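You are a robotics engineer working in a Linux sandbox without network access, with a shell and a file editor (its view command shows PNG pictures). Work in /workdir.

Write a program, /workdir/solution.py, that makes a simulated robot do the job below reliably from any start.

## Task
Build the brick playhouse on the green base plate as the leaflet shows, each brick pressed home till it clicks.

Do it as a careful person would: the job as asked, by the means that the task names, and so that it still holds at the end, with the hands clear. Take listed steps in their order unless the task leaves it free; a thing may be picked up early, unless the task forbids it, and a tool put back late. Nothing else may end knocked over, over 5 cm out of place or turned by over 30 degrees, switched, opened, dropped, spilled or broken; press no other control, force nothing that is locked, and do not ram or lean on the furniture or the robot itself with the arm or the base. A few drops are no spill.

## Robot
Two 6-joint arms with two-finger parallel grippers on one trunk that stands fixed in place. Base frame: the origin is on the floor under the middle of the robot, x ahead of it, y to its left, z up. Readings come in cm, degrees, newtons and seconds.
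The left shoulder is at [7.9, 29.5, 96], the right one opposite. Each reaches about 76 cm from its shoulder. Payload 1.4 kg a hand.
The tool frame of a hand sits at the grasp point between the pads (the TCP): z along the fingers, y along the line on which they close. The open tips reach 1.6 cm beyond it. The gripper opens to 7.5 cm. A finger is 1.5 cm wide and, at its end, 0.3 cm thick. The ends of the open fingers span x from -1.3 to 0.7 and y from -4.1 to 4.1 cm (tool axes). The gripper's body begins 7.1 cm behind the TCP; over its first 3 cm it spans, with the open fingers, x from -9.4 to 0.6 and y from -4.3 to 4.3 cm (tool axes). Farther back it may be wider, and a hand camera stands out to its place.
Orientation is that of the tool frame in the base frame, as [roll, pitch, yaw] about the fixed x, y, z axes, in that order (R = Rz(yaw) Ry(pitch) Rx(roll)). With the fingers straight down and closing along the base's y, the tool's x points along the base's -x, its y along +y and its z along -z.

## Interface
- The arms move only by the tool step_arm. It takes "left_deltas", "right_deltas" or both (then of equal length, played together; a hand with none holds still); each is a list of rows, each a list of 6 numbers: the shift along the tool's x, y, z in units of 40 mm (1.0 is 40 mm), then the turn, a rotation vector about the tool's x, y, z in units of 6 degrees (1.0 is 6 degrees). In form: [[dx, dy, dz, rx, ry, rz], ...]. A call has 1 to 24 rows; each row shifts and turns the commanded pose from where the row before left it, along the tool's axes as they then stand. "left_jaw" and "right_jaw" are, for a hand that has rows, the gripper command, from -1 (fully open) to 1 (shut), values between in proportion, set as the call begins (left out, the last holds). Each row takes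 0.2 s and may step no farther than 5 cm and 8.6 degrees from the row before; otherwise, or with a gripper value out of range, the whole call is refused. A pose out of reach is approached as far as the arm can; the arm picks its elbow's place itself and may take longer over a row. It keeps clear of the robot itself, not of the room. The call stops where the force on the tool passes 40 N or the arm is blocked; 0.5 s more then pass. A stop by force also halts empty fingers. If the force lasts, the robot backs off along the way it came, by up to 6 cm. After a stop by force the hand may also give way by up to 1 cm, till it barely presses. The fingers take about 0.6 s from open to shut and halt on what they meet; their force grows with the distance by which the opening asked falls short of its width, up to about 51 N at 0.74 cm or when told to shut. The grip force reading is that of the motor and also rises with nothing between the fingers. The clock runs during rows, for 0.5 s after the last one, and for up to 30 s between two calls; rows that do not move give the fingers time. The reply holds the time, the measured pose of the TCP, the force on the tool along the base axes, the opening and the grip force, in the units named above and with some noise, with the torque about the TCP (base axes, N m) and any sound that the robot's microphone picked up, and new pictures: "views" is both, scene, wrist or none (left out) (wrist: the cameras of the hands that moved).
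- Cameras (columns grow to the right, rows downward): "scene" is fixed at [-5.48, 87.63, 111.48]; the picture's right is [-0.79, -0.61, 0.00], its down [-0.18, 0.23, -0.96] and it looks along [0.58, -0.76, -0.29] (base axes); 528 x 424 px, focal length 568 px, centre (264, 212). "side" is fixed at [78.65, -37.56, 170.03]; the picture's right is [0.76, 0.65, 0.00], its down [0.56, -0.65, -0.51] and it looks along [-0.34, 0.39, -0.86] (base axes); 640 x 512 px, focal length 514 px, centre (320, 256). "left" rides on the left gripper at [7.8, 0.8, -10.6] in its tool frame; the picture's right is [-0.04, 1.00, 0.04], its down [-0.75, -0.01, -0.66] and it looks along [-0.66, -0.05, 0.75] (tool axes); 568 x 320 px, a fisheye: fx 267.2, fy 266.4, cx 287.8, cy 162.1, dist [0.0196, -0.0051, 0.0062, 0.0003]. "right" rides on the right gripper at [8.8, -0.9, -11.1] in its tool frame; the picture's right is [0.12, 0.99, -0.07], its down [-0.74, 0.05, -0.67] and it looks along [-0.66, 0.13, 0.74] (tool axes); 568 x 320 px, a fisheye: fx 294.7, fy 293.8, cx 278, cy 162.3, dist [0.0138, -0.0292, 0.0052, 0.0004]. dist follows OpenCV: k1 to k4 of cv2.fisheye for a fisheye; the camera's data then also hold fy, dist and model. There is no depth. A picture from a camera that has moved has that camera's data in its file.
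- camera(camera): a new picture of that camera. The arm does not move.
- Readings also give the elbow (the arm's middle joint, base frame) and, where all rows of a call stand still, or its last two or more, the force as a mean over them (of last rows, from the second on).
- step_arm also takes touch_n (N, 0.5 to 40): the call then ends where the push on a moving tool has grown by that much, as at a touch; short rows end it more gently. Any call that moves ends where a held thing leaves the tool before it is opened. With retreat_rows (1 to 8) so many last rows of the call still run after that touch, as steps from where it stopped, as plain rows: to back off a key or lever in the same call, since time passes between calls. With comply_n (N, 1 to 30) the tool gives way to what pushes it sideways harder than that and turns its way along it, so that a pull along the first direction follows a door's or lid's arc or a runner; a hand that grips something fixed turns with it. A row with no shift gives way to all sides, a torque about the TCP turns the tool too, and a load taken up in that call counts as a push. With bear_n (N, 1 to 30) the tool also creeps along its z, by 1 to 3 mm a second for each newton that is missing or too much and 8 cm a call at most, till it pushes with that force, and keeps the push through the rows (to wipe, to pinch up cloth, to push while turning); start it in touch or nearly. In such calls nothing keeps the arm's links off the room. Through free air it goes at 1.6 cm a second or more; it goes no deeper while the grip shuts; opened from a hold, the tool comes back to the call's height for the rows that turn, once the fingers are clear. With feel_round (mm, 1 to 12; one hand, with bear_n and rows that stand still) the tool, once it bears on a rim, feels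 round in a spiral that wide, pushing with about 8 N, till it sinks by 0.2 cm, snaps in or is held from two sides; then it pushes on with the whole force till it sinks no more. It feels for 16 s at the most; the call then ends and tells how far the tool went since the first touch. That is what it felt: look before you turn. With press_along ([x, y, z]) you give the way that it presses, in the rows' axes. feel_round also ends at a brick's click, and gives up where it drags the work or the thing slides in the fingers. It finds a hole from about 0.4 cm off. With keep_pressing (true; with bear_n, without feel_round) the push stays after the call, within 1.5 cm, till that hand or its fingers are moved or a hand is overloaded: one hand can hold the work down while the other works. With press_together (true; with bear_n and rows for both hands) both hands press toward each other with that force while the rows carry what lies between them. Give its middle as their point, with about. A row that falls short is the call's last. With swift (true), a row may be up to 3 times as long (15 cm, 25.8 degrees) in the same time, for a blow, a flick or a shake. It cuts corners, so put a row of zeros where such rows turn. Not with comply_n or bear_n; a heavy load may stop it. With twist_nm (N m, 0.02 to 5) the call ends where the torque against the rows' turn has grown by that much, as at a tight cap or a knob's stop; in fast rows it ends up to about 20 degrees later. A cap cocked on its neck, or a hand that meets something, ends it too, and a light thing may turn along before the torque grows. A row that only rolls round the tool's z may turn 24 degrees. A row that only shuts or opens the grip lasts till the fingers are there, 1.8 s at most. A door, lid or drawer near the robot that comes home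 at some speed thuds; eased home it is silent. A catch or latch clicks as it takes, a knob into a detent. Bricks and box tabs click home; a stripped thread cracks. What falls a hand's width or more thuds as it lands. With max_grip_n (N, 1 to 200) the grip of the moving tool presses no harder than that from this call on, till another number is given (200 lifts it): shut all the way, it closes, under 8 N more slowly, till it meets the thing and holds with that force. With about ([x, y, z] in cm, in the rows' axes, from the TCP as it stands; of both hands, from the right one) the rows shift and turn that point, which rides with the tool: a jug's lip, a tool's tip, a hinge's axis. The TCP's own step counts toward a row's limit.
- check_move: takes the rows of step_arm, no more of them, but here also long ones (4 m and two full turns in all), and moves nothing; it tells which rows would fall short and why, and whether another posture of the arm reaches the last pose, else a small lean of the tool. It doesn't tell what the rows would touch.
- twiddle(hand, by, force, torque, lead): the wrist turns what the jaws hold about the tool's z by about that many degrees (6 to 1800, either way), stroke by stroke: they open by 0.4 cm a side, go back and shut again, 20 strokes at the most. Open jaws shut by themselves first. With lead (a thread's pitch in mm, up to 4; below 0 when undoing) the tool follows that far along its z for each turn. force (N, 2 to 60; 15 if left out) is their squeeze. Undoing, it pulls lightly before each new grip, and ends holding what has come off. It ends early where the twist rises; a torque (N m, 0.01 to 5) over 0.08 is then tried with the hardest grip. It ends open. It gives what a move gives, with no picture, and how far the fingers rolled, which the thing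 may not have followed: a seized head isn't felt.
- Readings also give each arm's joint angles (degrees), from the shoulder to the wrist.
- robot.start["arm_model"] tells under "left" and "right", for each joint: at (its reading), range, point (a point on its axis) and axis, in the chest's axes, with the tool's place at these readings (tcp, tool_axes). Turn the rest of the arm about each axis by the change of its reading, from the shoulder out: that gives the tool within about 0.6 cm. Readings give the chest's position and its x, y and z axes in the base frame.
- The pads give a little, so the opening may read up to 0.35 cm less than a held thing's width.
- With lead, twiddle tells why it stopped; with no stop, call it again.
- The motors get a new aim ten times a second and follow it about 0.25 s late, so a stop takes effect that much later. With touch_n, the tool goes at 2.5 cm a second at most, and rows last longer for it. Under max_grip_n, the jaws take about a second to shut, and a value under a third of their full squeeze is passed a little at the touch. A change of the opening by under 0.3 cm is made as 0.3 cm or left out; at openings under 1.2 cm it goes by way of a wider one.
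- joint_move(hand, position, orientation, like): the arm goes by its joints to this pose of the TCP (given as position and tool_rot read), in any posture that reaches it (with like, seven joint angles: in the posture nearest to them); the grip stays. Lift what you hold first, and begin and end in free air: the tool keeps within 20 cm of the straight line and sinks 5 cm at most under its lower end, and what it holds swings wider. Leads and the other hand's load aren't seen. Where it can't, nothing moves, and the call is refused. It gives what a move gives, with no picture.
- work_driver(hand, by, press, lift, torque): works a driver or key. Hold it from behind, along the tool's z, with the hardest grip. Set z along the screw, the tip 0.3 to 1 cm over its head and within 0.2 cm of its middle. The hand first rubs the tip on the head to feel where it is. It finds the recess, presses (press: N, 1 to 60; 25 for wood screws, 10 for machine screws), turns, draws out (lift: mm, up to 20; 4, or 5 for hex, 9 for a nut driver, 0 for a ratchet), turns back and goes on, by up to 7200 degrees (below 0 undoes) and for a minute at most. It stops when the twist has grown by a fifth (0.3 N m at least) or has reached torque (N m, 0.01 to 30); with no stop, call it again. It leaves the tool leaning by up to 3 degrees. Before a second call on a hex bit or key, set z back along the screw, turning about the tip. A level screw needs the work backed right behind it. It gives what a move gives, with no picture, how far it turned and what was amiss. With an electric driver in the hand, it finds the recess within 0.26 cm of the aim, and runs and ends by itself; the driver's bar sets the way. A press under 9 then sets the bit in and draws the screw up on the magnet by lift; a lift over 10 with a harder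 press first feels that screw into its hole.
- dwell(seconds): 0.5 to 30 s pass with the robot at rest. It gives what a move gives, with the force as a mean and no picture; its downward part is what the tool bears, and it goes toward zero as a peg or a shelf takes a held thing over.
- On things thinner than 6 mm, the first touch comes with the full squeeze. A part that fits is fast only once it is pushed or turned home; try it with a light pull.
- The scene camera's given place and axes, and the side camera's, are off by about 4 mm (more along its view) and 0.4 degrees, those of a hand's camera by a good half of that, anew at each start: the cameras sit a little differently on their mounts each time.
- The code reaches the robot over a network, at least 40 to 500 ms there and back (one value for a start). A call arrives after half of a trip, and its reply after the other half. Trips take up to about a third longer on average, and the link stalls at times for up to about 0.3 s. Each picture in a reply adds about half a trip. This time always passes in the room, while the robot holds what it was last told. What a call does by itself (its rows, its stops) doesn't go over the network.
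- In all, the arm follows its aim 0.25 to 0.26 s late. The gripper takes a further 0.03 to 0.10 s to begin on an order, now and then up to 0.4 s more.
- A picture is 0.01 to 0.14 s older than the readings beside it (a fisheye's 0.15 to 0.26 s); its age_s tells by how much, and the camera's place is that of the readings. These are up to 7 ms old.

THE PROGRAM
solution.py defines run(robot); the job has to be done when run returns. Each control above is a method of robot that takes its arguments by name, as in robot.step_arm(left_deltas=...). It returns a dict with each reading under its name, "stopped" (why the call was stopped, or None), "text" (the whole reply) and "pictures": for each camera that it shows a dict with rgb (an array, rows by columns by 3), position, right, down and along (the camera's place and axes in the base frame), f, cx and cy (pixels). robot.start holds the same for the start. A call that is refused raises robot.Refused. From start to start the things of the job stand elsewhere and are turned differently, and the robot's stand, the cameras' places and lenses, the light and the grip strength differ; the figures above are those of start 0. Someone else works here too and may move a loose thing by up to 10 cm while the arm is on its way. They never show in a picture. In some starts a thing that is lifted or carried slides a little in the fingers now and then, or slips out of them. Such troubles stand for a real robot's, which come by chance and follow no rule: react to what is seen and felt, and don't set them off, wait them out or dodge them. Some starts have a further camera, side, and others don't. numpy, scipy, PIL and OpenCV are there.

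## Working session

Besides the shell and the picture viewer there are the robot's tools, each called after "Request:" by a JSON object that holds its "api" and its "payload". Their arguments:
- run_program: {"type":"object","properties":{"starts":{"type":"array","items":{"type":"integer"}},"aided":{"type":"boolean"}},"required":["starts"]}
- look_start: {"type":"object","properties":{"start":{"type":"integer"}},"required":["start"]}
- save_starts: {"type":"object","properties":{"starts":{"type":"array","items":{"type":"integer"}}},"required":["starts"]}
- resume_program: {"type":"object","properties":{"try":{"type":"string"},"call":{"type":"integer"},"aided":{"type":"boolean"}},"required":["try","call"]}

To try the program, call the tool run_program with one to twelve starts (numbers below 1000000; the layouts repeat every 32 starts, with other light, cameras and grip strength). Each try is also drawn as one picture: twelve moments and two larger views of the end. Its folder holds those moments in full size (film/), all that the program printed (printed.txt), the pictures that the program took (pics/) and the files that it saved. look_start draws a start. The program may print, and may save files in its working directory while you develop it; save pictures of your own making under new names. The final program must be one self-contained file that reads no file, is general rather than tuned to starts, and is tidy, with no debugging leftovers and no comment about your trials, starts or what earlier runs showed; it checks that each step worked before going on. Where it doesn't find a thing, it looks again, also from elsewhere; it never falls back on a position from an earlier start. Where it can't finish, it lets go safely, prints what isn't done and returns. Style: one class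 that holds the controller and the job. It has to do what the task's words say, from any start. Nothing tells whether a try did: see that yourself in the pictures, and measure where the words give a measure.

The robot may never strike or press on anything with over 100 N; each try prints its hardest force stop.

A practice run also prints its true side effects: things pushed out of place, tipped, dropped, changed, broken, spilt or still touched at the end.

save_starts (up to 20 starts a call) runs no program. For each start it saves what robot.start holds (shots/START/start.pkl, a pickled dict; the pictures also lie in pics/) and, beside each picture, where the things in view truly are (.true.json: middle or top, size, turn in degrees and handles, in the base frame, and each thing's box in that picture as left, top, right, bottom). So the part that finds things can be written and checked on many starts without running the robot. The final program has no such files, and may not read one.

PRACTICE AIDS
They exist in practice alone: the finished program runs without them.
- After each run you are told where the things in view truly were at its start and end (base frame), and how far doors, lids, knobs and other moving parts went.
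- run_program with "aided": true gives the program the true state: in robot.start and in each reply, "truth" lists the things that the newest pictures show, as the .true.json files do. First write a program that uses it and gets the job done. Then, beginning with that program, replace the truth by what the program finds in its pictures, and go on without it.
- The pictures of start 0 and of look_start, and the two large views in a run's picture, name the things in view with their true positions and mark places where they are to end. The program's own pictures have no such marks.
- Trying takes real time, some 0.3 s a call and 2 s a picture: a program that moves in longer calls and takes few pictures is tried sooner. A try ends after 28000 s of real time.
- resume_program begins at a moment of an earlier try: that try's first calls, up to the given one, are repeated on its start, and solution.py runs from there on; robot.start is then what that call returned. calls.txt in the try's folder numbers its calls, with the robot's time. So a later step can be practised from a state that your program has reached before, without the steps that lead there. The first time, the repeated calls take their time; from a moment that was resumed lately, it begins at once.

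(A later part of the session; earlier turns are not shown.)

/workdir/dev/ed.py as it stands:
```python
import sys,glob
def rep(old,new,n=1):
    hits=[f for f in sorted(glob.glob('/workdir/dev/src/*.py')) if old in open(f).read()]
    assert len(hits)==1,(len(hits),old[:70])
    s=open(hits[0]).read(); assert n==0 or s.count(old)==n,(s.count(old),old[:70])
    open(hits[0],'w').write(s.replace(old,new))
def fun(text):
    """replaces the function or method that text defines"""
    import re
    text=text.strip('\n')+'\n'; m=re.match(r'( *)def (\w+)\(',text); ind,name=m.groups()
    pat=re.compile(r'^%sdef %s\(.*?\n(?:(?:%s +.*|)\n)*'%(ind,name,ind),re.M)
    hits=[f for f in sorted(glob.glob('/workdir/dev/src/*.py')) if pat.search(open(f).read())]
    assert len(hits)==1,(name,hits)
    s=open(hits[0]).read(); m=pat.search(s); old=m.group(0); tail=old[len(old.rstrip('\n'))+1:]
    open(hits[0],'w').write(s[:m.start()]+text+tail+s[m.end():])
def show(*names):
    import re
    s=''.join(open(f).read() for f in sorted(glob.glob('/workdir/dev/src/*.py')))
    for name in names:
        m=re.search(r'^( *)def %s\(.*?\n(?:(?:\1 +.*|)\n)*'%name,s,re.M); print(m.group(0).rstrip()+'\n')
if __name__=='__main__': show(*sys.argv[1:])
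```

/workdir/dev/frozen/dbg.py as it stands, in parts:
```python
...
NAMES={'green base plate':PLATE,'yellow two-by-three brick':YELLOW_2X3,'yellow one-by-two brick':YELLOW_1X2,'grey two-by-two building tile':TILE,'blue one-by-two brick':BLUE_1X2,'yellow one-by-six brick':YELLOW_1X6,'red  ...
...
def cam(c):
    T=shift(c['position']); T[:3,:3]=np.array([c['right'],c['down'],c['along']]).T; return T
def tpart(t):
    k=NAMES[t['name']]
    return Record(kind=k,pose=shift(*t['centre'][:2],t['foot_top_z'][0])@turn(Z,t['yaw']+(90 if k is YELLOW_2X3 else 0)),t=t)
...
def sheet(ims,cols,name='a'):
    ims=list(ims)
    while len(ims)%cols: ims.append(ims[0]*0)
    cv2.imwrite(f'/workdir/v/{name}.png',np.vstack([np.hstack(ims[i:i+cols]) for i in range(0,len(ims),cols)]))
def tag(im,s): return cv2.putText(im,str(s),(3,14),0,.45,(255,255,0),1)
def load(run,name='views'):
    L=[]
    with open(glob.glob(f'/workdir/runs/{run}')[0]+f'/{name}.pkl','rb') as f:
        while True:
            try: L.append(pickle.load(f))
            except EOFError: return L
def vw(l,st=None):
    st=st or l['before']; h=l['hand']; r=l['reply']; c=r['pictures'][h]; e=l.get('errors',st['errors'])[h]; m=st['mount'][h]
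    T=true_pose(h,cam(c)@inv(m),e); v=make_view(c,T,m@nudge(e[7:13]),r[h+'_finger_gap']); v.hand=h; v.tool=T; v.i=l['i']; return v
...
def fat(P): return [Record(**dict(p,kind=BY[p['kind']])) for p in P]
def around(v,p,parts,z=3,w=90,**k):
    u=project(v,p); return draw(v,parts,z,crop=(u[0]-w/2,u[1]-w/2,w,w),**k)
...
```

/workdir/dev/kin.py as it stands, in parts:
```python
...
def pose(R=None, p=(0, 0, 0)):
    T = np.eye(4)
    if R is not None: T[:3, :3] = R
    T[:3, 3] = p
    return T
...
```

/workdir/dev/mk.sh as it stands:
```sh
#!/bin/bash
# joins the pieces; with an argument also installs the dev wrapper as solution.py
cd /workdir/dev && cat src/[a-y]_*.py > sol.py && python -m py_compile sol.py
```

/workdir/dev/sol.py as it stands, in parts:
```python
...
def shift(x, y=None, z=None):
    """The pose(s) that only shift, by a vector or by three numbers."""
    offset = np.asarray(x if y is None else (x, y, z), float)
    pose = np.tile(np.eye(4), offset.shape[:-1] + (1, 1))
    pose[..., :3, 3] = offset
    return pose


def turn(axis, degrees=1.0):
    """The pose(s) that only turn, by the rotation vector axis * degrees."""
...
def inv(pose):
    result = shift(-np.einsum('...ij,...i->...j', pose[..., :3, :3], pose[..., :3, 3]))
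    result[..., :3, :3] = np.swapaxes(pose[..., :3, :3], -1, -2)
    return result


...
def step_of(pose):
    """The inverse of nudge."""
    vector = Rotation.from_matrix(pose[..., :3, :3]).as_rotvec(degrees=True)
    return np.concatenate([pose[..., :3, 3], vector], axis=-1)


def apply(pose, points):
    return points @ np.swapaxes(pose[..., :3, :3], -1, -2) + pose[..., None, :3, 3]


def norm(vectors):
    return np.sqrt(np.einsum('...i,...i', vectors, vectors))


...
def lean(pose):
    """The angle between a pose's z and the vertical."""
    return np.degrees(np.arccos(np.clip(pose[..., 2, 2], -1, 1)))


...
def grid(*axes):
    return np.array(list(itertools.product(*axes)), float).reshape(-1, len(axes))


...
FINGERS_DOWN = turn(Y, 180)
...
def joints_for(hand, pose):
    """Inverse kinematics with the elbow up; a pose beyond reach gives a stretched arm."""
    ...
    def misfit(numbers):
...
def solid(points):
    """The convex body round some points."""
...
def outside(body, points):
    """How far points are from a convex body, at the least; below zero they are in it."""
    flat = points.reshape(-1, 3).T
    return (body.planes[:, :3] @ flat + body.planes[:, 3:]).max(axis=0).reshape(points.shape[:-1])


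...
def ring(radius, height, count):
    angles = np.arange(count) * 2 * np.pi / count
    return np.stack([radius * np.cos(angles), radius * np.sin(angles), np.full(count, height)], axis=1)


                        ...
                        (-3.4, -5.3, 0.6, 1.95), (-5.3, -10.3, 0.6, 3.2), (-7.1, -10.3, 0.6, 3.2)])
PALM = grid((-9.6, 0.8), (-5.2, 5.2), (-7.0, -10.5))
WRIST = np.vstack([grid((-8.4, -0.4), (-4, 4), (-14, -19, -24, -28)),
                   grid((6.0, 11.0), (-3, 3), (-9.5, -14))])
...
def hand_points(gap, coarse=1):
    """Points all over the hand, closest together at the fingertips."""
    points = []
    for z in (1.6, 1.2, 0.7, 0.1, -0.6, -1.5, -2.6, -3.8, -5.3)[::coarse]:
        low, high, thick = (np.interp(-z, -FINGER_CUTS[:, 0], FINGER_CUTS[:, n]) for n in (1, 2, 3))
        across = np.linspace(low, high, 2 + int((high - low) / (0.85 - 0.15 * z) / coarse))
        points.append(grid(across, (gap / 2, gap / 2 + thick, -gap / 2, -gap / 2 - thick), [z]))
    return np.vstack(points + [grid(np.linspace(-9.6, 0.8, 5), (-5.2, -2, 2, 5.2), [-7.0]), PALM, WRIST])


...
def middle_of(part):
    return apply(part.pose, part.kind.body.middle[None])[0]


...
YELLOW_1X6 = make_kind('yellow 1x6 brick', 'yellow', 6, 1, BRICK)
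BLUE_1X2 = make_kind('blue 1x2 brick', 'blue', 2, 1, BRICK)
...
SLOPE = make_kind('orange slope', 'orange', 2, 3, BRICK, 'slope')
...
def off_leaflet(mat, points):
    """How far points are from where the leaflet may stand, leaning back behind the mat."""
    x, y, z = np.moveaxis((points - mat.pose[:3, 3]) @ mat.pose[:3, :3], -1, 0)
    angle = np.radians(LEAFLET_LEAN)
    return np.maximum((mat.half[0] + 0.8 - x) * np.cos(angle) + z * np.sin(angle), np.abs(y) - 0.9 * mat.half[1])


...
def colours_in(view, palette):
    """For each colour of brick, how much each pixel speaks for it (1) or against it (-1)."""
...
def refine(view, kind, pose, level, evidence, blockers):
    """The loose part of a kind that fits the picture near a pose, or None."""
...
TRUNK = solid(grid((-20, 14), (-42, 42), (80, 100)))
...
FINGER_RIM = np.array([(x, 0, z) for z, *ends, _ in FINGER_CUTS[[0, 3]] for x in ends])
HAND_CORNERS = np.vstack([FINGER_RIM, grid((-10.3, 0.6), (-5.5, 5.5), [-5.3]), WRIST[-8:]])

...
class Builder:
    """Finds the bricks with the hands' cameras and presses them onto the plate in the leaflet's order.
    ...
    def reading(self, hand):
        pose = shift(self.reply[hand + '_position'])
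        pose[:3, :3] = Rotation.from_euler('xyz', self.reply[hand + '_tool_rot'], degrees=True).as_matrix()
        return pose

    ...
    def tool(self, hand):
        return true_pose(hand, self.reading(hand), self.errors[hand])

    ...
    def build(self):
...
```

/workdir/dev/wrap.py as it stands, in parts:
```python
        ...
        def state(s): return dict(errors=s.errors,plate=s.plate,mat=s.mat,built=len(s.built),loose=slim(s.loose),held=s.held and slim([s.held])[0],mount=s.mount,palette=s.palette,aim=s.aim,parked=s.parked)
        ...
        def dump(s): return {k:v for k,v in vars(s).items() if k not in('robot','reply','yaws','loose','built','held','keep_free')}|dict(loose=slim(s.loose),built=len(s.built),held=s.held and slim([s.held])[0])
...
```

View /workdir/v/a.png

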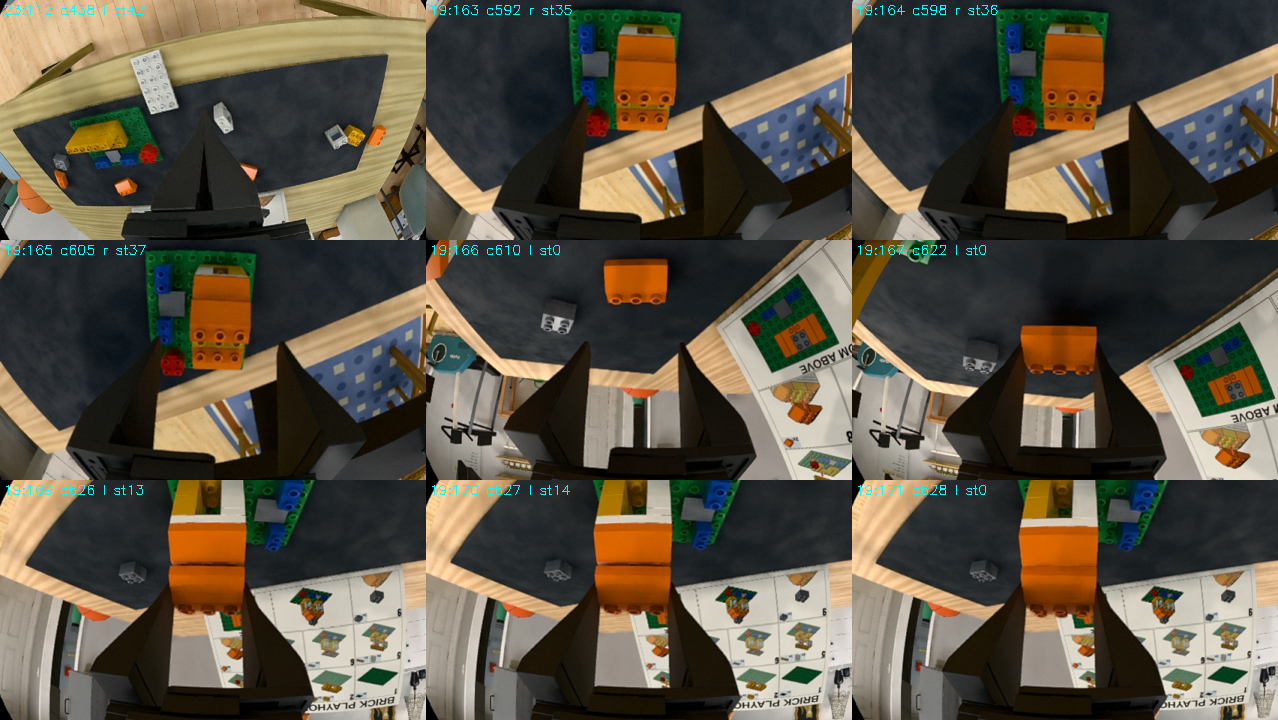

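```bash
cd /workdir/dev; ../lg 022_start6 | sed -n '/=== 8/,$p' | cut -c1-130;  ../lg 022_start21 xx | sed -n '/=== 3/,/=== 4/p' | cut -c1-130 | head -14; ../lg 022_start19 xx | sed -n '/=== 10/,/=== 11/p' | cut -c1-130 | head -32 | sed 's/{.*//'
```

```text
[379|101] === 8 yellow 1x6 brick t 805.6 cpu 56 min 20.6
[382|102] pick yellow 1x6 brick [ 53.2 -38.44 76.56] lean 89 sc .71
step 5: the yellow 1x6 brick is not where it was; trying again
[392|106] pick yellow 1x6 brick [ 53.15 -38.32 76.61] lean 89 sc .73
[405|107] grip right sc .73 slant 2 miss [ .06 -. .02] {'right': -.01, 'left': .03}
[408|108] put down [ 51.79 -46.52 76.15] lean 89 tip 11
[414|109] pick yellow 1x6 brick [ 52.73 -46.36 76.15] lean 89 sc .80
step 5: there is no way to grip the yellow 1x6 brick; trying again
[418|111] pick yellow 1x6 brick [ 54.39 -48.75 76.52] lean 89 sc .73
step 5: the yellow 1x6 brick is not where it was; trying again
[428|115] pick yellow 1x6 brick [ 54.35 -48.54 76.71] lean 86 sc .71
[435|117] grip right sc .64 slant 43 miss [.1 . .11] {'right': -.01, 'left': .03}
[438|118] put down [ 64.97 -33.22 80.15] lean 89 tip 0
[445|119] pick yellow 1x6 brick [ 64.07 -33.55 80.15] lean 89 sc .80
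[457|120] grip right sc .80 slant 56 miss [ 2.85 -.23 5.29] {'right': -.01, 'left': .03}
step 5: the fingers did not close on the yellow 1x6 brick as they should; trying again
[460|120] pick yellow 1x6 brick [ 64.07 -33.55 80.15] lean 89 sc .80
[467|121] grip right sc .80 slant 56 miss [-.06 -.11 -.02] {'right': -.01, 'left': .03}
step 5: the fingers did not close on the yellow 1x6 brick as they should; trying again
EXC KeyboardInterrupt()
[470|121] END built 8 t 980.1 cpu 68 MB 343
[105|39] === 3 grey tile t 228.9 cpu 23 min 5.6
[105|39] pick grey tile [ 50.42 -23.8 76.1 ] lean 0 sc .82
[114|40] grip right sc .83 slant 0 miss [ .06 .15 -.44] {'left': -.15}
[117|41] held sc .75 [ .09 -.13 .05 . -.25 -. ] gap 3.08
[117|41] put down [ 34.42 -36.58 75.53] lean 0 tip 0
[119|42] held sc .75 [-.03 -.01 .05 . .05 -. ] gap 3.08
[123|42] pick grey tile [ 34.42 -36.58 75.85] lean 0 sc .80
[129|43] grip right sc .80 slant 0 miss [ .16 -.11 -.37] {'left': -.15}
[132|44] held sc .75 [-.05 -.13 .17 . -.4 -. ] gap 3.07
[132|44] put down [48.81 -.4 75.53] lean 0 tip 0
[136|45] held sc .75 [-.03 -.01 -.01 . .05 -. ] gap 3.07
[140|45] pick grey tile [48.81 -.4 75.85] lean 0 sc .80
[148|46] grip right sc .78 slant 0 miss [ .11 .08 -.44] {'left': -.15}
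[151|47] held sc .75 [ .14 -.14 .05 . .1 -. ] gap 3.07
[314|99] === 10 white window t 652.4 cpu 46 min 16.7
[314|99] pick white window [26.46 31.92 74.33] lean 98 sc .81
[319|100] grip left sc .77 slant 1 miss [-.01 -.03 .07] 
[322|101] held sc .80 [-.09 .01 .03 -. .82 . ] gap 3.07
[322|101] put down [37.59 -9.06 75.76] lean 89 tip 0
[325|102] held sc .79 [ .02 -.01 -.02 -. .17 . ] gap 3.07
[329|102] pick white window [38.82 -7.59 75.76] lean 89 sc .80
[336|103] grip left sc .85 slant 0 miss [-.05 -.08 -.1 ] 
[339|104] held sc .82 [-.09 .01 .04 -. .16 . ] gap 3.07
[339|104] put down [37.59 -9.06 75.76] lean 89 tip 0
[341|105] held sc .82 [-. -. .01 -. .03 . ] gap 3.07
[345|105] pick white window [38.82 -7.59 75.76] lean 89 sc .80
[350|106] grip left sc .83 slant 0 miss [-.07 .12 -.17] 
[353|107] held sc .80 [-.17 . .12 -. .39 -. ] gap 3.07
[353|107] put down [37.59 -9.06 75.76] lean 89 tip 0
[355|108] held sc .79 [-. . . -. .02 -. ] gap 3.07
[359|108] pick white window [38.82 -7.59 75.76] lean 89 sc .80
[372|110] grip right sc .84 slant 44 miss [.08 .06 .08] 
[375|111] held sc .75 [ 1.08 .04 .36 . 16.81 -. ] gap 3.1
[375|111] put down [35.48 -4.98 74.97] lean 0 tip 0
[378|112] held sc .75 [-.35 -.06 .71 -.01 -.06 .02] gap 3.1
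[382|112] pick white window [35.48 -4.98 76.89] lean 0 sc .80
step 5: the pictures of the white window do not agree; trying again
[406|117] pick white window [36.01 -3.68 75.8 ] lean 89 sc .83
[416|118] grip right sc .83 slant 45 miss [ .02 -.07 -.1 ] 
[419|119] held sc .75 [-.1 . .06 . -.03 -. ] gap 3.07
[419|119] put down [35.48 -4.98 74.97] lean 0 tip 11
[422|120] held sc .75 [ .02 -.04 .02 -. -.12 -. ] gap 3.07
[426|120] pick white window [35.48 -4.98 76.89] lean 0 sc .80
[437|121] grip left sc .93 slant 0 miss [-.03 .01 .02] 
[440|122] held sc .86 [ .01 .02 .07 -. -.31 . ] gap 3.07
[443|123] held sc .82 [-.01 .01 -.01 .01 .02 . ] gap 3.07
```

```bash
cd /workdir/dev; ./pv 022_start6:101,105,106,107,109,118 022_start19:109,110 022_start17:33 z=1.25 c=120,0,340,230 after; ../lg 022_start6 xx | sed -n '3,22p' | cut -c1-130
```

```text
[45|18] site [ 66.24 -14.62] -78 -> [ 51.35 -21.28] 104 [1104.74 1104.74 39. ] 2
[45|18] pick white window [ 52.08 -26.26 77.76] lean 0 sc .90
[51|19] grip right sc .91 slant 0 miss [ . .08 -.15] {}
[54|20] held sc .75 [ .08 -.07 .09 -.02 -.59 .01] gap 1.46
[54|20] put down [ 44.96 -44.73 75.25] lean 0 tip 0
[56|21] held sc .75 [-.03 -.01 .04 -.02 -.05 .01] gap 1.46
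[60|21] pick yellow 1x6 brick [ 48.19 -27.22 76.4 ] lean 1 sc .81
step 1: there is no way to grip the yellow 1x6 brick; trying again
[63|22] pick yellow 1x6 brick [ 47.66 -29.39 76.6 ] lean 179 sc .74
[70|23] grip right sc .74 slant 45 miss [ .21 -.23 .99] {}
[73|24] held sc .75 [ .05 -.05 .32 . 14.81 -. ] gap 1.5
[73|24] put down [ 52.9 -45.41 80.04] lean 89 tip 0
[75|25] held sc .75 [ -1.73 -.02 1.29 -.06 -15.16 -.06] gap 1.48
step 1: the base plate has been moved; trying again
[81|26] site [ 65.74 -12.93] -78 -> [ 51.35 -21.28] 104 [1105.35 1105.35 39.57] 1
[81|26] pick orange slope [54.41 -5.49 77.17] lean 0 sc .83
[88|27] grip right sc .82 slant 22 miss [-.06 -.03 -.02] {'right': .09}
[91|28] held sc .78 [-.13 -.1 .03 -. .16 . ] gap 4.67
[91|28] put down [ 50.36 -35.72 75.32] lean 0 tip 0
[93|29] held sc .79 [-.01 -. .04 -. .07 . ] gap 4.66
```

View /workdir/v/a.png

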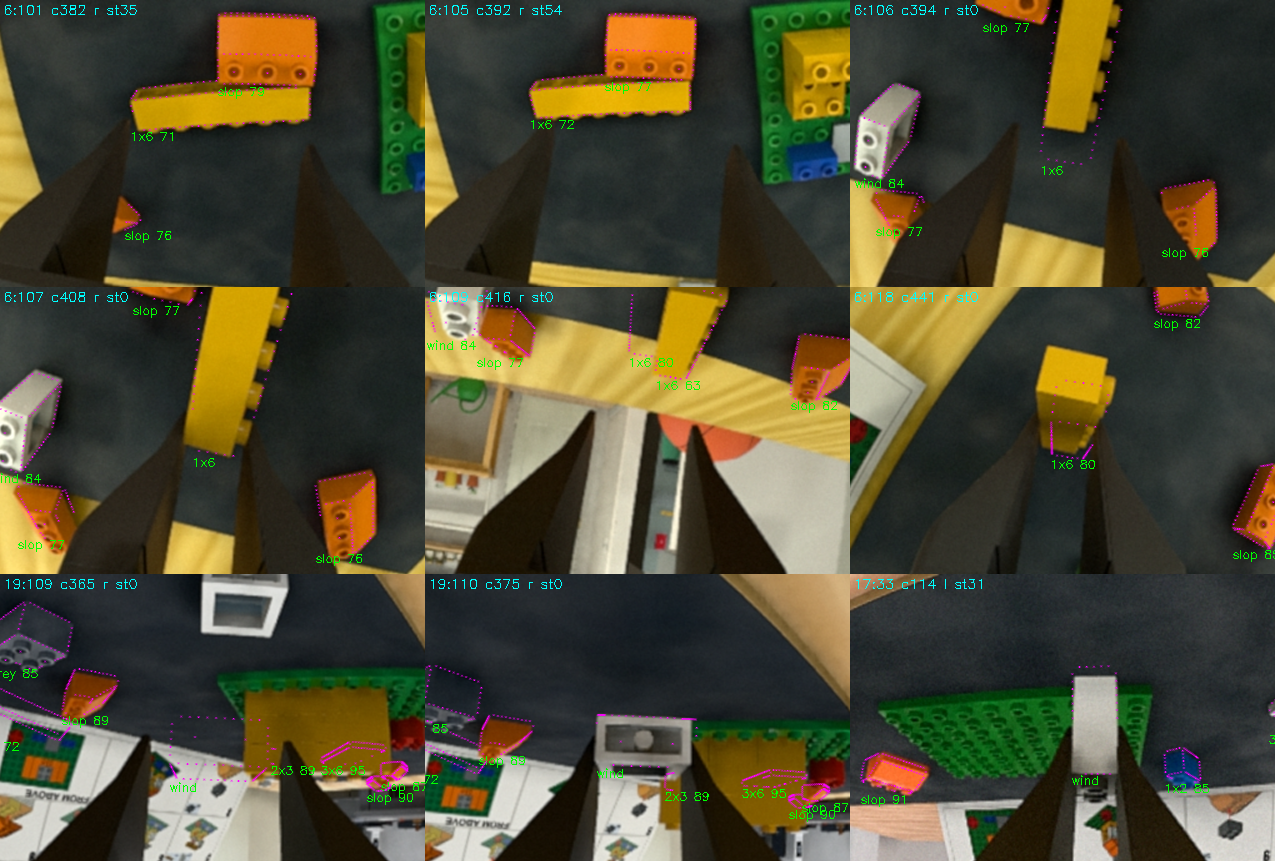

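```bash
cd /workdir
cat > solution.py <<'E'
import sys; sys.path.insert(0,'/workdir/dev')
from sol import *
import pickle
def run(robot):
    b=Builder(robot); out=[]; h='right'
    for y,yaw,pitch,z in itertools.product((-56,-45,-36,-22,-8),(-135,-90,-45,0,45,90,135),(-25,0,25),(77,84)):
        P=[shift(x,y,z)@turn(Z,yaw)@turn(Y,pitch)@FINGERS_DOWN for x in np.arange(32,10,-1.)]
        R=[step_of(inv(a)@c)/(4,4,4,6,6,6) for a,c in zip([b.reading(h)]+P,P)]
        try: t=robot.check_move(right_deltas=np.array(R).tolist())
        except robot.Refused as e: t=dict(text='REF '+str(e))
        out.append((y,yaw,pitch,z,P,t['text']))
    pickle.dump(out,open('cm.pkl','wb')); print(out[100][-1][:700]); print(t.keys())
E
```

```text
(no output)
```

Request:
{"api": "run_program", "payload": {"starts": [3], "aided": true}}

```text
start 3: the program ran to its end; ended at 43 s after 210 calls; force stops 0; side effects: none; picture: runs/023_start3/film.png
truly, at the start (base frame, cm): green base plate middle [44.7, -2.7, 74.4], turned -179.0 degrees; yellow two-by-three brick middle [21.0, 21.5, 74.7], turned 163.0 degrees; yellow two-by-three brick middle [37.5, 19.3, 75.1], turned 32.0 degrees; yellow one-by-two brick middle [36.5, 37.7, 74.2], turned -21.0 degrees; grey two-by-two building tile middle [44.1, -33.8, 74.2], turned 125.0 degrees; blue one-by-two brick middle [36.1, 28.3, 75.1], turned 62.0 degrees; blue one-by-two brick middle [28.5, -4.3, 75.1], turned 95.0 degrees; yellow one-by-six brick middle [21.1, -44.2, 75.1], turned -133.0 degrees; red round brick middle [27.8, 2.4, 75.1], turned -170.0 degrees; yellow one-by-six brick middle [30.3, -26.2, 75.1], turned 72.0 degrees; white one-by-two window frame middle [21.7, 31.8, 75.1], turned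 96.0 degrees; white one-by-two window frame middle [22.6, -22.4, 76.0], turned -36.0 degrees; white three-by-six building plate middle [24.9, -14.3, 74.4], turned 27.0 degrees; yellow two-by-three brick middle [32.3, -59.6, 74.2], turned -52.0 degrees; orange two-by-three sloped brick middle [43.6, -25.2, 75.1], turned -35.0 degrees; orange two-by-three sloped brick middle [18.1, -35.9, 74.6], turned 86.0 degrees
truly, at the end (base frame, cm): green base plate middle [44.7, -2.7, 74.4], turned -179.0 degrees; yellow two-by-three brick middle [21.0, 21.5, 74.7], turned 163.0 degrees; yellow two-by-three brick middle [37.5, 19.3, 75.1], turned 32.0 degrees; yellow one-by-two brick middle [36.5, 37.7, 74.2], turned -21.0 degrees; grey two-by-two building tile middle [44.1, -33.8, 74.2], turned 125.0 degrees; blue one-by-two brick middle [36.1, 28.3, 75.1], turned 62.0 degrees; blue one-by-two brick middle [28.5, -4.3, 75.1], turned 95.0 degrees; yellow one-by-six brick middle [21.1, -44.2, 75.1], turned -133.0 degrees; red round brick middle [27.8, 2.4, 75.1], turned -170.0 degrees; yellow one-by-six brick middle [30.3, -26.2, 75.1], turned 72.0 degrees; white one-by-two window frame middle [21.7, 31.8, 75.1], turned 96.0 degrees; white one-by-two window frame middle [22.6, -22.4, 76.0], turned -36.0 degrees; white three-by-six building plate middle [24.9, -14.3, 74.4], turned 27.0 degrees; yellow two-by-three brick middle [32.3, -59.6, 74.2], turned -52.0 degrees; orange two-by-three sloped brick middle [43.6, -25.2, 75.1], turned -35.0 degrees; orange two-by-three sloped brick middle [18.1, -35.9, 74.6], turned 86.0 degrees
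right hand would fall short: row 14, 15, 16, 17, 18, 19, 20, 21, 22 (row 14: the arm would meet the robot's body; short by 0.6 cm and 0.0 degrees; no clear posture reaches the last pose from here)
dict_keys(['stopped', 'text', 'right hand would fall short', 'truth', 'pictures'])
```

```bash
cd /workdir/dev; cat > t1.py <<'E'
from dbg import *
D=pickle.load(open('/workdir/runs/023_start3/cm.pkl','rb')); T={}; rows=[]
for y,yaw,pitch,z,P,t in D:
    m=re.search(r"\(row (\d+): ([^;]*); short by ([\d.]+)",t); P=np.array(P)
    if not m: s='  ok'; 
    else:
        r=int(m[1]); x=33-r+float(m[3]); s='%4.1f'%x if 'body' in m[2] and r>1 else '   -' if r==1 else ' j%2d'%x
        if 'body' in m[2] and r>1: rows.append((shift(x-32,0,0)@P[0],y,yaw,pitch,z))
    T[z,pitch,y,yaw]=s
for z in (77,84):
  for y in (-56,-45,-36,-22,-8): print(z,'%3d'%y,' | '.join(' '.join(T[z,p,y,yaw] for yaw in (-135,-90,-45,0,45,90,135)) for p in (-25,0,25)))
pickle.dump(rows,open('/tmp/body.pkl','wb'))
E
python t1.py
```

```text
77 -56   ok 18.5   ok   ok  j18    -    - |   ok   ok   ok   ok   ok    -    - |   ok   ok   ok   ok   ok    -    -
77 -45 23.5 22.8 28.0 20.4 23.0    -    - | 23.5 11.8 15.5 17.1 21.3  j25    - | 23.5   ok 13.4 16.0 19.7 22.8    -
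77 -36    - 22.8 28.0 30.9 23.1  j24    - | 27.4 22.8 21.1 19.2 21.3 22.8    - | 27.9 22.8 19.6 16.1 19.6 22.8    -
77 -22    -  j28 28.0 30.9 26.6 22.8    - |    - 22.8 21.1 19.0 21.3 22.8 27.4 |    - 22.8 19.6 16.2 19.6 22.8 28.8
77  -8    -    -    - 31.0 26.6 22.8 25.1 |    -    - 21.2 17.2    -    -    - |    -  j28 19.6 16.1    -    -    -
84 -56   ok   ok   ok   ok  j17    -    - |   ok   ok   ok   ok   ok    -    - |   ok   ok    -   ok   ok    -    -
84 -45 20.9 13.0 17.9 18.1 20.9    -    - | 21.4 12.1 14.3 17.1 20.1  j25    - | 21.8   ok 14.6 17.8 20.1 22.8    -
84 -36    - 21.4 22.0 20.7 20.9  j24    - | 22.2 21.2 21.0 17.8 20.1 21.2    - | 28.5 22.2 20.1 17.8 20.1 22.8    -
84 -22    -  j28 20.9 20.8 20.9 21.4    - |    - 21.2 20.1 17.4 20.2 21.2 22.2 |    - 22.8 20.1 17.6 20.1 22.8 28.5
84  -8    -    -    -    - 20.9 21.4 21.0 |    -    - 20.2  j27    -    -    - |    -  j28 20.2 17.8    -    -    -
```

```bash
cd /workdir/dev; cat > t1.py <<'E'
from dbg import *
rows=pickle.load(open('/tmp/body.pkl','rb')); P=np.array([r[0] for r in rows]); q=joints_for('right',P)
for r,j in zip(rows,q):
    if r[0][0,3]>23: print(r[1:],'%.1f'%r[0][0,3],j.round(),end=' ;')
st=pickle.load(open('/workdir/shots/3/start.pkl','rb')); ims=[]
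for n in (3,12,26,0):
  st=pickle.load(open(f'/workdir/shots/{n}/start.pkl','rb'))
  for k in ('scene','side'):
    if k in st['pictures']:
        c=st['pictures'][k]; im=np.ascontiguousarray(c['rgb'][...,::-1]); im=(255*(im/255.)**.6).astype('u1')
        for box,col in ((grid((-10,14),(-42,42),(80,100)),(255,0,255)),):
            L=apply(inv(cam(c)),box); u=(L[:,:2]/L[:,2:]*c['f']+(c['cx'],c['cy'])).astype(int)
            for i,j in itertools.combinations(range(8),2):
                if (box[i]!=box[j]).sum()==1 and min(L[i,2],L[j,2])>1: cv2.line(im,tuple(u[i]),tuple(u[j]),col,1)
        ims.append(tag(cv2.resize(im,(422,339)),f'{n} {k}'))
sheet(ims[:6],3)
E
python t1.py | tr -s ' '
```

```text
(-45, -135, -25, 77) 23.5 [-33. 15. 141. 29. 114. 103.] ;(-45, -135, 0, 77) 23.5 [-52. 14. 144. 22. 90. 83.] ;(-45, -135, 25, 77) 23.5 [-67. 27. 138. 25. 67. 66.] ;(-45, -45, -25, 77) 28.0 [-33. 11. 150. -6. 95. 11.] ;(-36, -135, 0, 77) 27.4 [-26. 10. 150. 20. 90. 109.] ;(-36, -135, 25, 77) 27.9 [-44. 18. 154. 8. 65. 91.] ;(-36, -135, 25, 84) 28.5 [-43. 0. 148. 31. 65. 92.] ;(-36, -45, -25, 77) 28.0 [-11. 5. 157. -3. 104. 31.] ;(-36, 0, -25, 77) 30.9 [-15. 9. 152. -6. 84. -14.] ;(-36, 45, -25, 77) 23.1 [-29. 1. 160. 12. 66. -72.] ;(-22, -45, -25, 77) 28.0 [ 27. 11. 148. 13. 114. 70.] ;(-22, 0, -25, 77) 30.9 [ 20. 10. 151. -5. 98. 18.] ;(-22, 45, -25, 77) 26.6 [ 18. 3. 159. -5. 79. -25.] ;(-22, 135, 0, 77) 27.4 [ 31. 11. 148. 20. 90. -104.] ;(-22, 135, 25, 77) 28.8 [ 46. 21. 148. 11. 115. -88.] ;(-22, 135, 25, 84) 28.5 [ 47. 4. 145. 33. 115. -88.] ;(-8, 0, -25, 77) 31.0 [ 45. 23. 130. 8. 107. 42.] ;(-8, 45, -25, 77) 26.6 [ 47. 17. 142. -4. 91. 2.] ;(-8, 135, -25, 77) 25.1 [ 43. 23. 129. 29. 65. -92.] ;
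```

View /workdir/v/a.png

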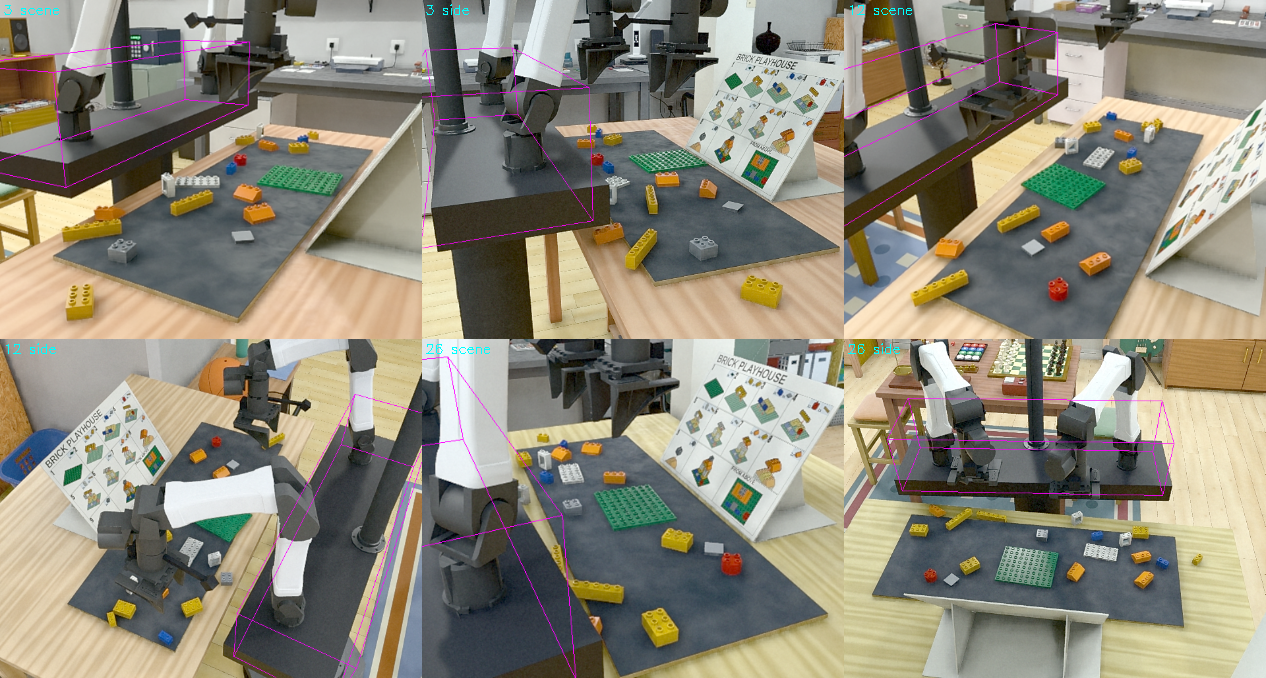

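```bash
cd /workdir/dev; cat > t1.py <<'E'
from dbg import *
rows=pickle.load(open('/tmp/body.pkl','rb')); P=np.array([r[0] for r in rows])
def dist(p,x0,z0,z1,y0):
    d=np.stack([p[...,0]-x0,np.abs(p[...,1])-y0,np.maximum(z0-p[...,2],p[...,2]-z1)],-1); return norm(np.maximum(d,0))+np.minimum(d.max(-1),0)
L=lambda a,b,n=5:np.linspace(a,b,n)
def parts(v):
    return [apply(P,g) for g in (grid(L(v[0],v[1]),(-v[2],0,v[2]),L(-7.1,-10.1,2)), grid(L(v[3],v[4],3),(-v[5],0,v[5]),L(-11,-20,4)), grid(L(v[6]-4,v[6],3),(-v[7],v[7]),(v[8],v[8]-3)))]
def res(v,full=False):
    D=np.array([dist(p,16,v[9],v[10],42).min(1) for p in parts(v)])
    return D if full else np.r_[D.min(0),.05*(v-v0)]
v0=np.array([-11,2,6.8,-8.5,1.5,5,11,3,-9.5,83.5,89.3]); best=min((least_squares(res,v0+np.random.default_rng(s).normal(0,1,11),loss='soft_l1',f_scale=.4) for s in range(12)),key=lambda r:r.cost)
print(best.x,best.cost); D=res(best.x,True); print(np.percentile(D.min(0),[0,5,25,75,95,100]),np.bincount(D.argmin(0)))
print([(r[1:],round(d,1)) for r,d in zip(rows,D.min(0).tolist()) if abs(d)>1])
E
python t1.py
```

```text
[ -6.33   4.53   7.25   9.07   3.22 -22.93   8.98   3.   -11.31  91.05  91.32] 3.479867670531009
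[-0.11 -0.08 -0.05 -0.    0.64  2.45] [50 42 17]
[((-45, -45, 25, 84), 2.4), ((-45, 0, 25, 84), 1.2), ((-36, 0, 25, 84), 1.2), ((-22, 0, 25, 84), 1.1), ((-8, 0, 25, 84), 1.2)]
```

```bash
cd /workdir/dev; cat > t1.py <<'E'
from dbg import *
rows=pickle.load(open('/tmp/body.pkl','rb')); P=np.array([r[0] for r in rows])
def dist(p,v):
    d=np.stack([p[...,0]-16,np.abs(p[...,1])-v[11],np.maximum(v[9]-p[...,2],p[...,2]-v[10])],-1); return np.minimum(norm(np.maximum(d,0))+np.minimum(d.max(-1),0), np.maximum(np.hypot(p[...,0]-6,np.abs(p[...,1])-30)-v[12],p[...,2]-100))
L=lambda a,b,n=7:np.linspace(a,b,n)
def res(v,full=False):
    D=np.array([dist(apply(P,g),v).min(1) for g in (grid(L(v[0],v[1]),L(-v[2],v[2]),L(v[13],-10.1,4)), (ring(v[4],0,16)[:,None]+grid([v[3]],[0],L(-10,-20,6))).reshape(-1,3), np.array([[v[6],v[5],v[8]]]))]); D[2]-=v[7]
    return D if full else np.r_[D.min(0),.15*(v-v0)]
v0=np.array([-10,1.1,6.8,-4.4,5.5,-.9,8.8,2.2,-11.1,80,85,42,4,-6]); best=min((least_squares(res,v0+np.random.default_rng(s).normal(0,.5,14),loss='soft_l1',f_scale=.4) for s in range(6)),key=lambda r:r.cost)
print(best.x,best.cost); D=res(best.x,True); print(np.percentile(D.min(0),[0,5,25,75,95,100]),np.bincount(D.argmin(0)))
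print([(r[1:],round(d,1)) for r,d in zip(rows,D.min(0).tolist()) if abs(d)>1])
E
python t1.py; grep -n TRUNK src/*
```

```text
[-9.46  1.45  8.14 -0.26 10.98  0.59 15.53  2.89 -3.74 83.68 84.06 43.71  0.55  0.08] 3.0771266911000277
[-0.14 -0.14 -0.09  0.02  0.52  0.68] [77 16 16]
[]
src/f_plan.py:5:TRUNK = solid(grid((-20, 14), (-42, 42), (80, 100)))
src/f_plan.py:12:    return np.minimum(ground, np.minimum(off_leaflet(mat, points), outside(TRUNK, points)))
src/g_grips.py:78:        room = np.minimum(off_leaflet(mat, points), outside(TRUNK, points)).min(axis=1)grep: src/__pycache__: Is a directory
```

```bash
cd /workdir/dev; python - <<'E'
from ed import *
rep('''TRUNK = solid(grid((-20, 14), (-42, 42), (80, 100)))
''','''TRUNK = solid(grid((-20, 17), (-43, 43), (78.5, 85.5))), solid(grid((-20, 9), (-35, 35), (80, 100)))


def off_trunk(points):
    return np.minimum(*(outside(body, points) for body in TRUNK))
''')
rep("np.minimum(ground, np.minimum(off_leaflet(mat, points), outside(TRUNK, points)))","np.minimum(ground, np.minimum(off_leaflet(mat, points), off_trunk(points)))")
rep("outside(TRUNK, points)).min(axis=1)","off_trunk(points)).min(axis=1)")
rep("HAND_CORNERS = np.vstack([FINGER_RIM, grid((-10.3, 0.6), (-5.5, 5.5), [-5.3]), WRIST[-8:]])","HAND_CORNERS = np.vstack([FINGER_RIM, grid((-10.3, 0.6), (-5.5, 5.5), [-5.3]), PALM, WRIST[-8:]])")
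rep("PALM = grid((-9.6, 0.8), (-5.2, 5.2), (-7.0, -10.5))","PALM = grid((-9.6, 0.8), (-6, 6), (-7.0, -10.5))")
rep("(-5.2, -2, 2, 5.2), [-7.0])","(-6, -2, 2, 6), [-7.0])")
E
sh mk.sh; cat > t1.py <<'E'
from dbg import *
rows=pickle.load(open('/tmp/body.pkl','rb')); P=np.array([r[0] for r in rows])
for pts in (HAND_CORNERS,hand_points(8,2)):
  d=off_trunk(apply(P,pts)).min(1)
  for z in (77,84): print(np.percentile(d[P[:,2,3]==z],[0,10,50,90,100]))
E
python t1.py
```

```text
[-2.8  -1.37 -0.2   0.67  2.82]
[-4.09 -1.45  1.9   3.56  3.8 ]
[-2.8  -1.96 -1.22 -0.25  0.02]
[-4.09 -1.45 -0.43  0.12  0.6 ]
```

```bash
cd /workdir/dev; ./pv 022_start6:21 021_start12:52 022_start23:108 022_start21:42 022_start19:65,66 z=.75; cat > t1.py <<'E'
from dbg import *
for r in ('022_start17','022_start23','022_start3'):
    st=pickle.load(open(f'/workdir/runs/{r}/state.pkl','rb')); T=load(r)[0]['reply']['truth']
    print(r,[(p.kind.name[-9:],middle_of(p).round(),round(lean(p.pose)),round(p.score,2),round(p.detail)) for p in fat(st['loose']) if p.score<.77 or lean(p.pose)>40])
E
python t1.py | sed 's/array//g;s/np.float64//g'; ../lg 022_start19 | grep -B2 -A1 "blue 1x2 brick is not"; ../lg 022_start21 | grep -B1 -A1 "is not"
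```

```text
022_start17 [('grey tile', ([39., 23., 76.]), 20, (0.73), 8), ('1x2 brick', ([52., 45., 76.]), 1, (0.72), 12)]
022_start23 [('grey tile', ([ 41., -42.,  72.]), 12, (0.76), 11)]
022_start3 [('nge slope', ([ 17., -37.,  74.]), 10, (0.69), 13), ('1x6 brick', ([ 21., -45.,  74.]), 1, (0.75), 11)]
[143|48] === 4 blue 1x2 brick t 313.9 cpu 26 min 7.7
[143|48] pick blue 1x2 brick [35.61 31.41 75.8 ] lean 0 sc .86
step 3: the blue 1x2 brick is not where it was; trying again
[149|50] pick blue 1x2 brick [35.67 45.09 75.87] lean 0 sc .89
[653|177] pick orange slope [44.43 38.6 76.77] lean 0 sc .87
step 8: the orange slope is not where it was; trying again
[661|180] pick orange slope [37.05 40.84 76.56] lean 0 sc .88
```

View /workdir/v/a.png

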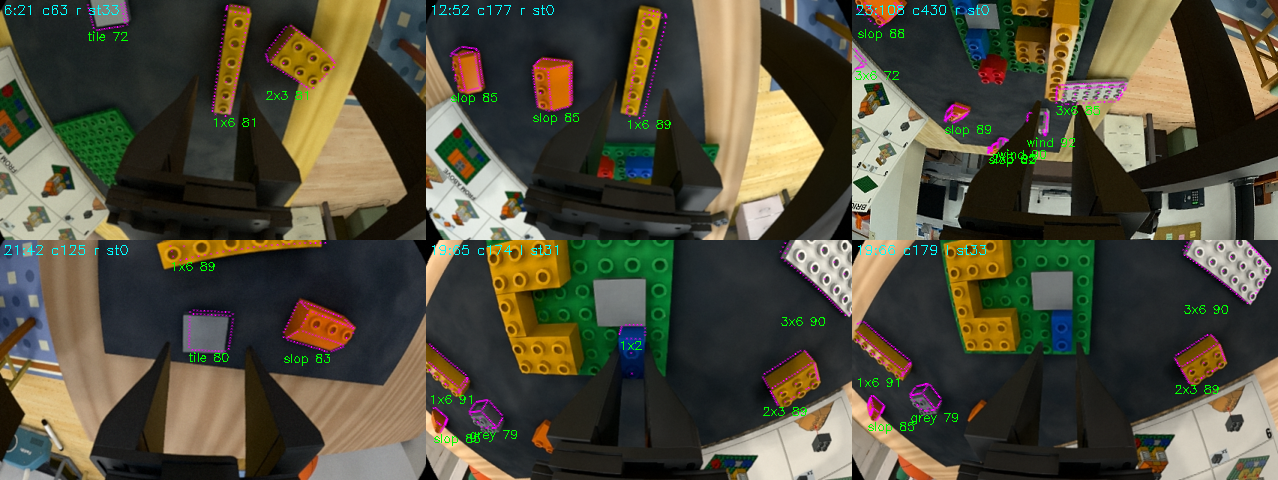

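```bash
cd /workdir/dev; cat > t1.py <<'E'
from dbg import *
ims=[]
for r,i,k in (('022_start6',21,YELLOW_1X6),('021_start12',52,YELLOW_1X6),('022_start19',48,BLUE_1X2),('022_start21',177,SLOPE)):
    l=load(r)[i]; v=vw(l); st=l['before']; ev=colours_in(v,st['palette'][l['hand']])[k.colour]*v.open
    p=min([p for p in fat(st['loose']) if p.kind is k],key=lambda p:norm(middle_of(p)-v.tool[:3,3]))
    t=min([tpart(t) for t in l['reply']['truth'] if NAMES[t['name']] is k],key=lambda q:norm(middle_of(q)-middle_of(p)))
    print(r,middle_of(p),'true',middle_of(t),'mat',st['mat'].pose[2,3])
    for n in range(3):
        p=refine(v,k,p.pose,p.level,ev,[]); print('  ',middle_of(p),'%.2f'%p.score,p.terms,p.level)
        if n==0: ims.append(around(v,middle_of(p),[p],2,160))
sheet(ims,4)
E
python t1.py
```

```text
022_start6 [ 48.19 -27.22  76.4 ] true [ 48.2  -26.7   76.56] mat 75.25481854073905
   [ 48.03 -27.3   76.3 ] 0.83 [0.73 0.9  0.   0.81] True
   [ 48.03 -27.27  76.24] 0.92 [0.85 0.9  0.   0.85] True
   [ 48.03 -27.26  76.23] 0.92 [0.85 0.9  0.   0.85] True
021_start12 [ 36.48 -14.15  75.36] true [ 36.9  -14.5   75.46] mat 74.80261533959003
   [ 36.89 -14.62  75.47] 0.92 [0.87 0.98 0.   0.84] True
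   [ 36.89 -14.62  75.46] 0.95 [0.87 0.98 0.   0.83] True
   [ 36.89 -14.62  75.46] 0.95 [0.87 0.98 0.   0.83] True
022_start19 [35.61 31.41 75.8 ] true [35.9  37.5  75.36] mat 75.0641273799649
   [35.79 31.31 75.82] 0.11 [0.13 0.   0.   0.14] True
   [35.79 31.44 75.82] 0.11 [0.14 0.   0.   0.12] True
   [35.8  31.69 75.86] 0.10 [0.12 0.   0.   0.12] True
022_start21 [44.43 38.6  76.77] true [35.4   2.6  83.36] mat 76.05996761301424
   [44.42 38.71 76.8 ] 0.11 [0.1 0.  0.  0.2] True
   [44.36 38.73 76.77] 0.11 [0.1  0.   0.   0.19] True
   [44.38 38.74 76.74] 0.11 [0.1  0.   0.   0.19] True
```

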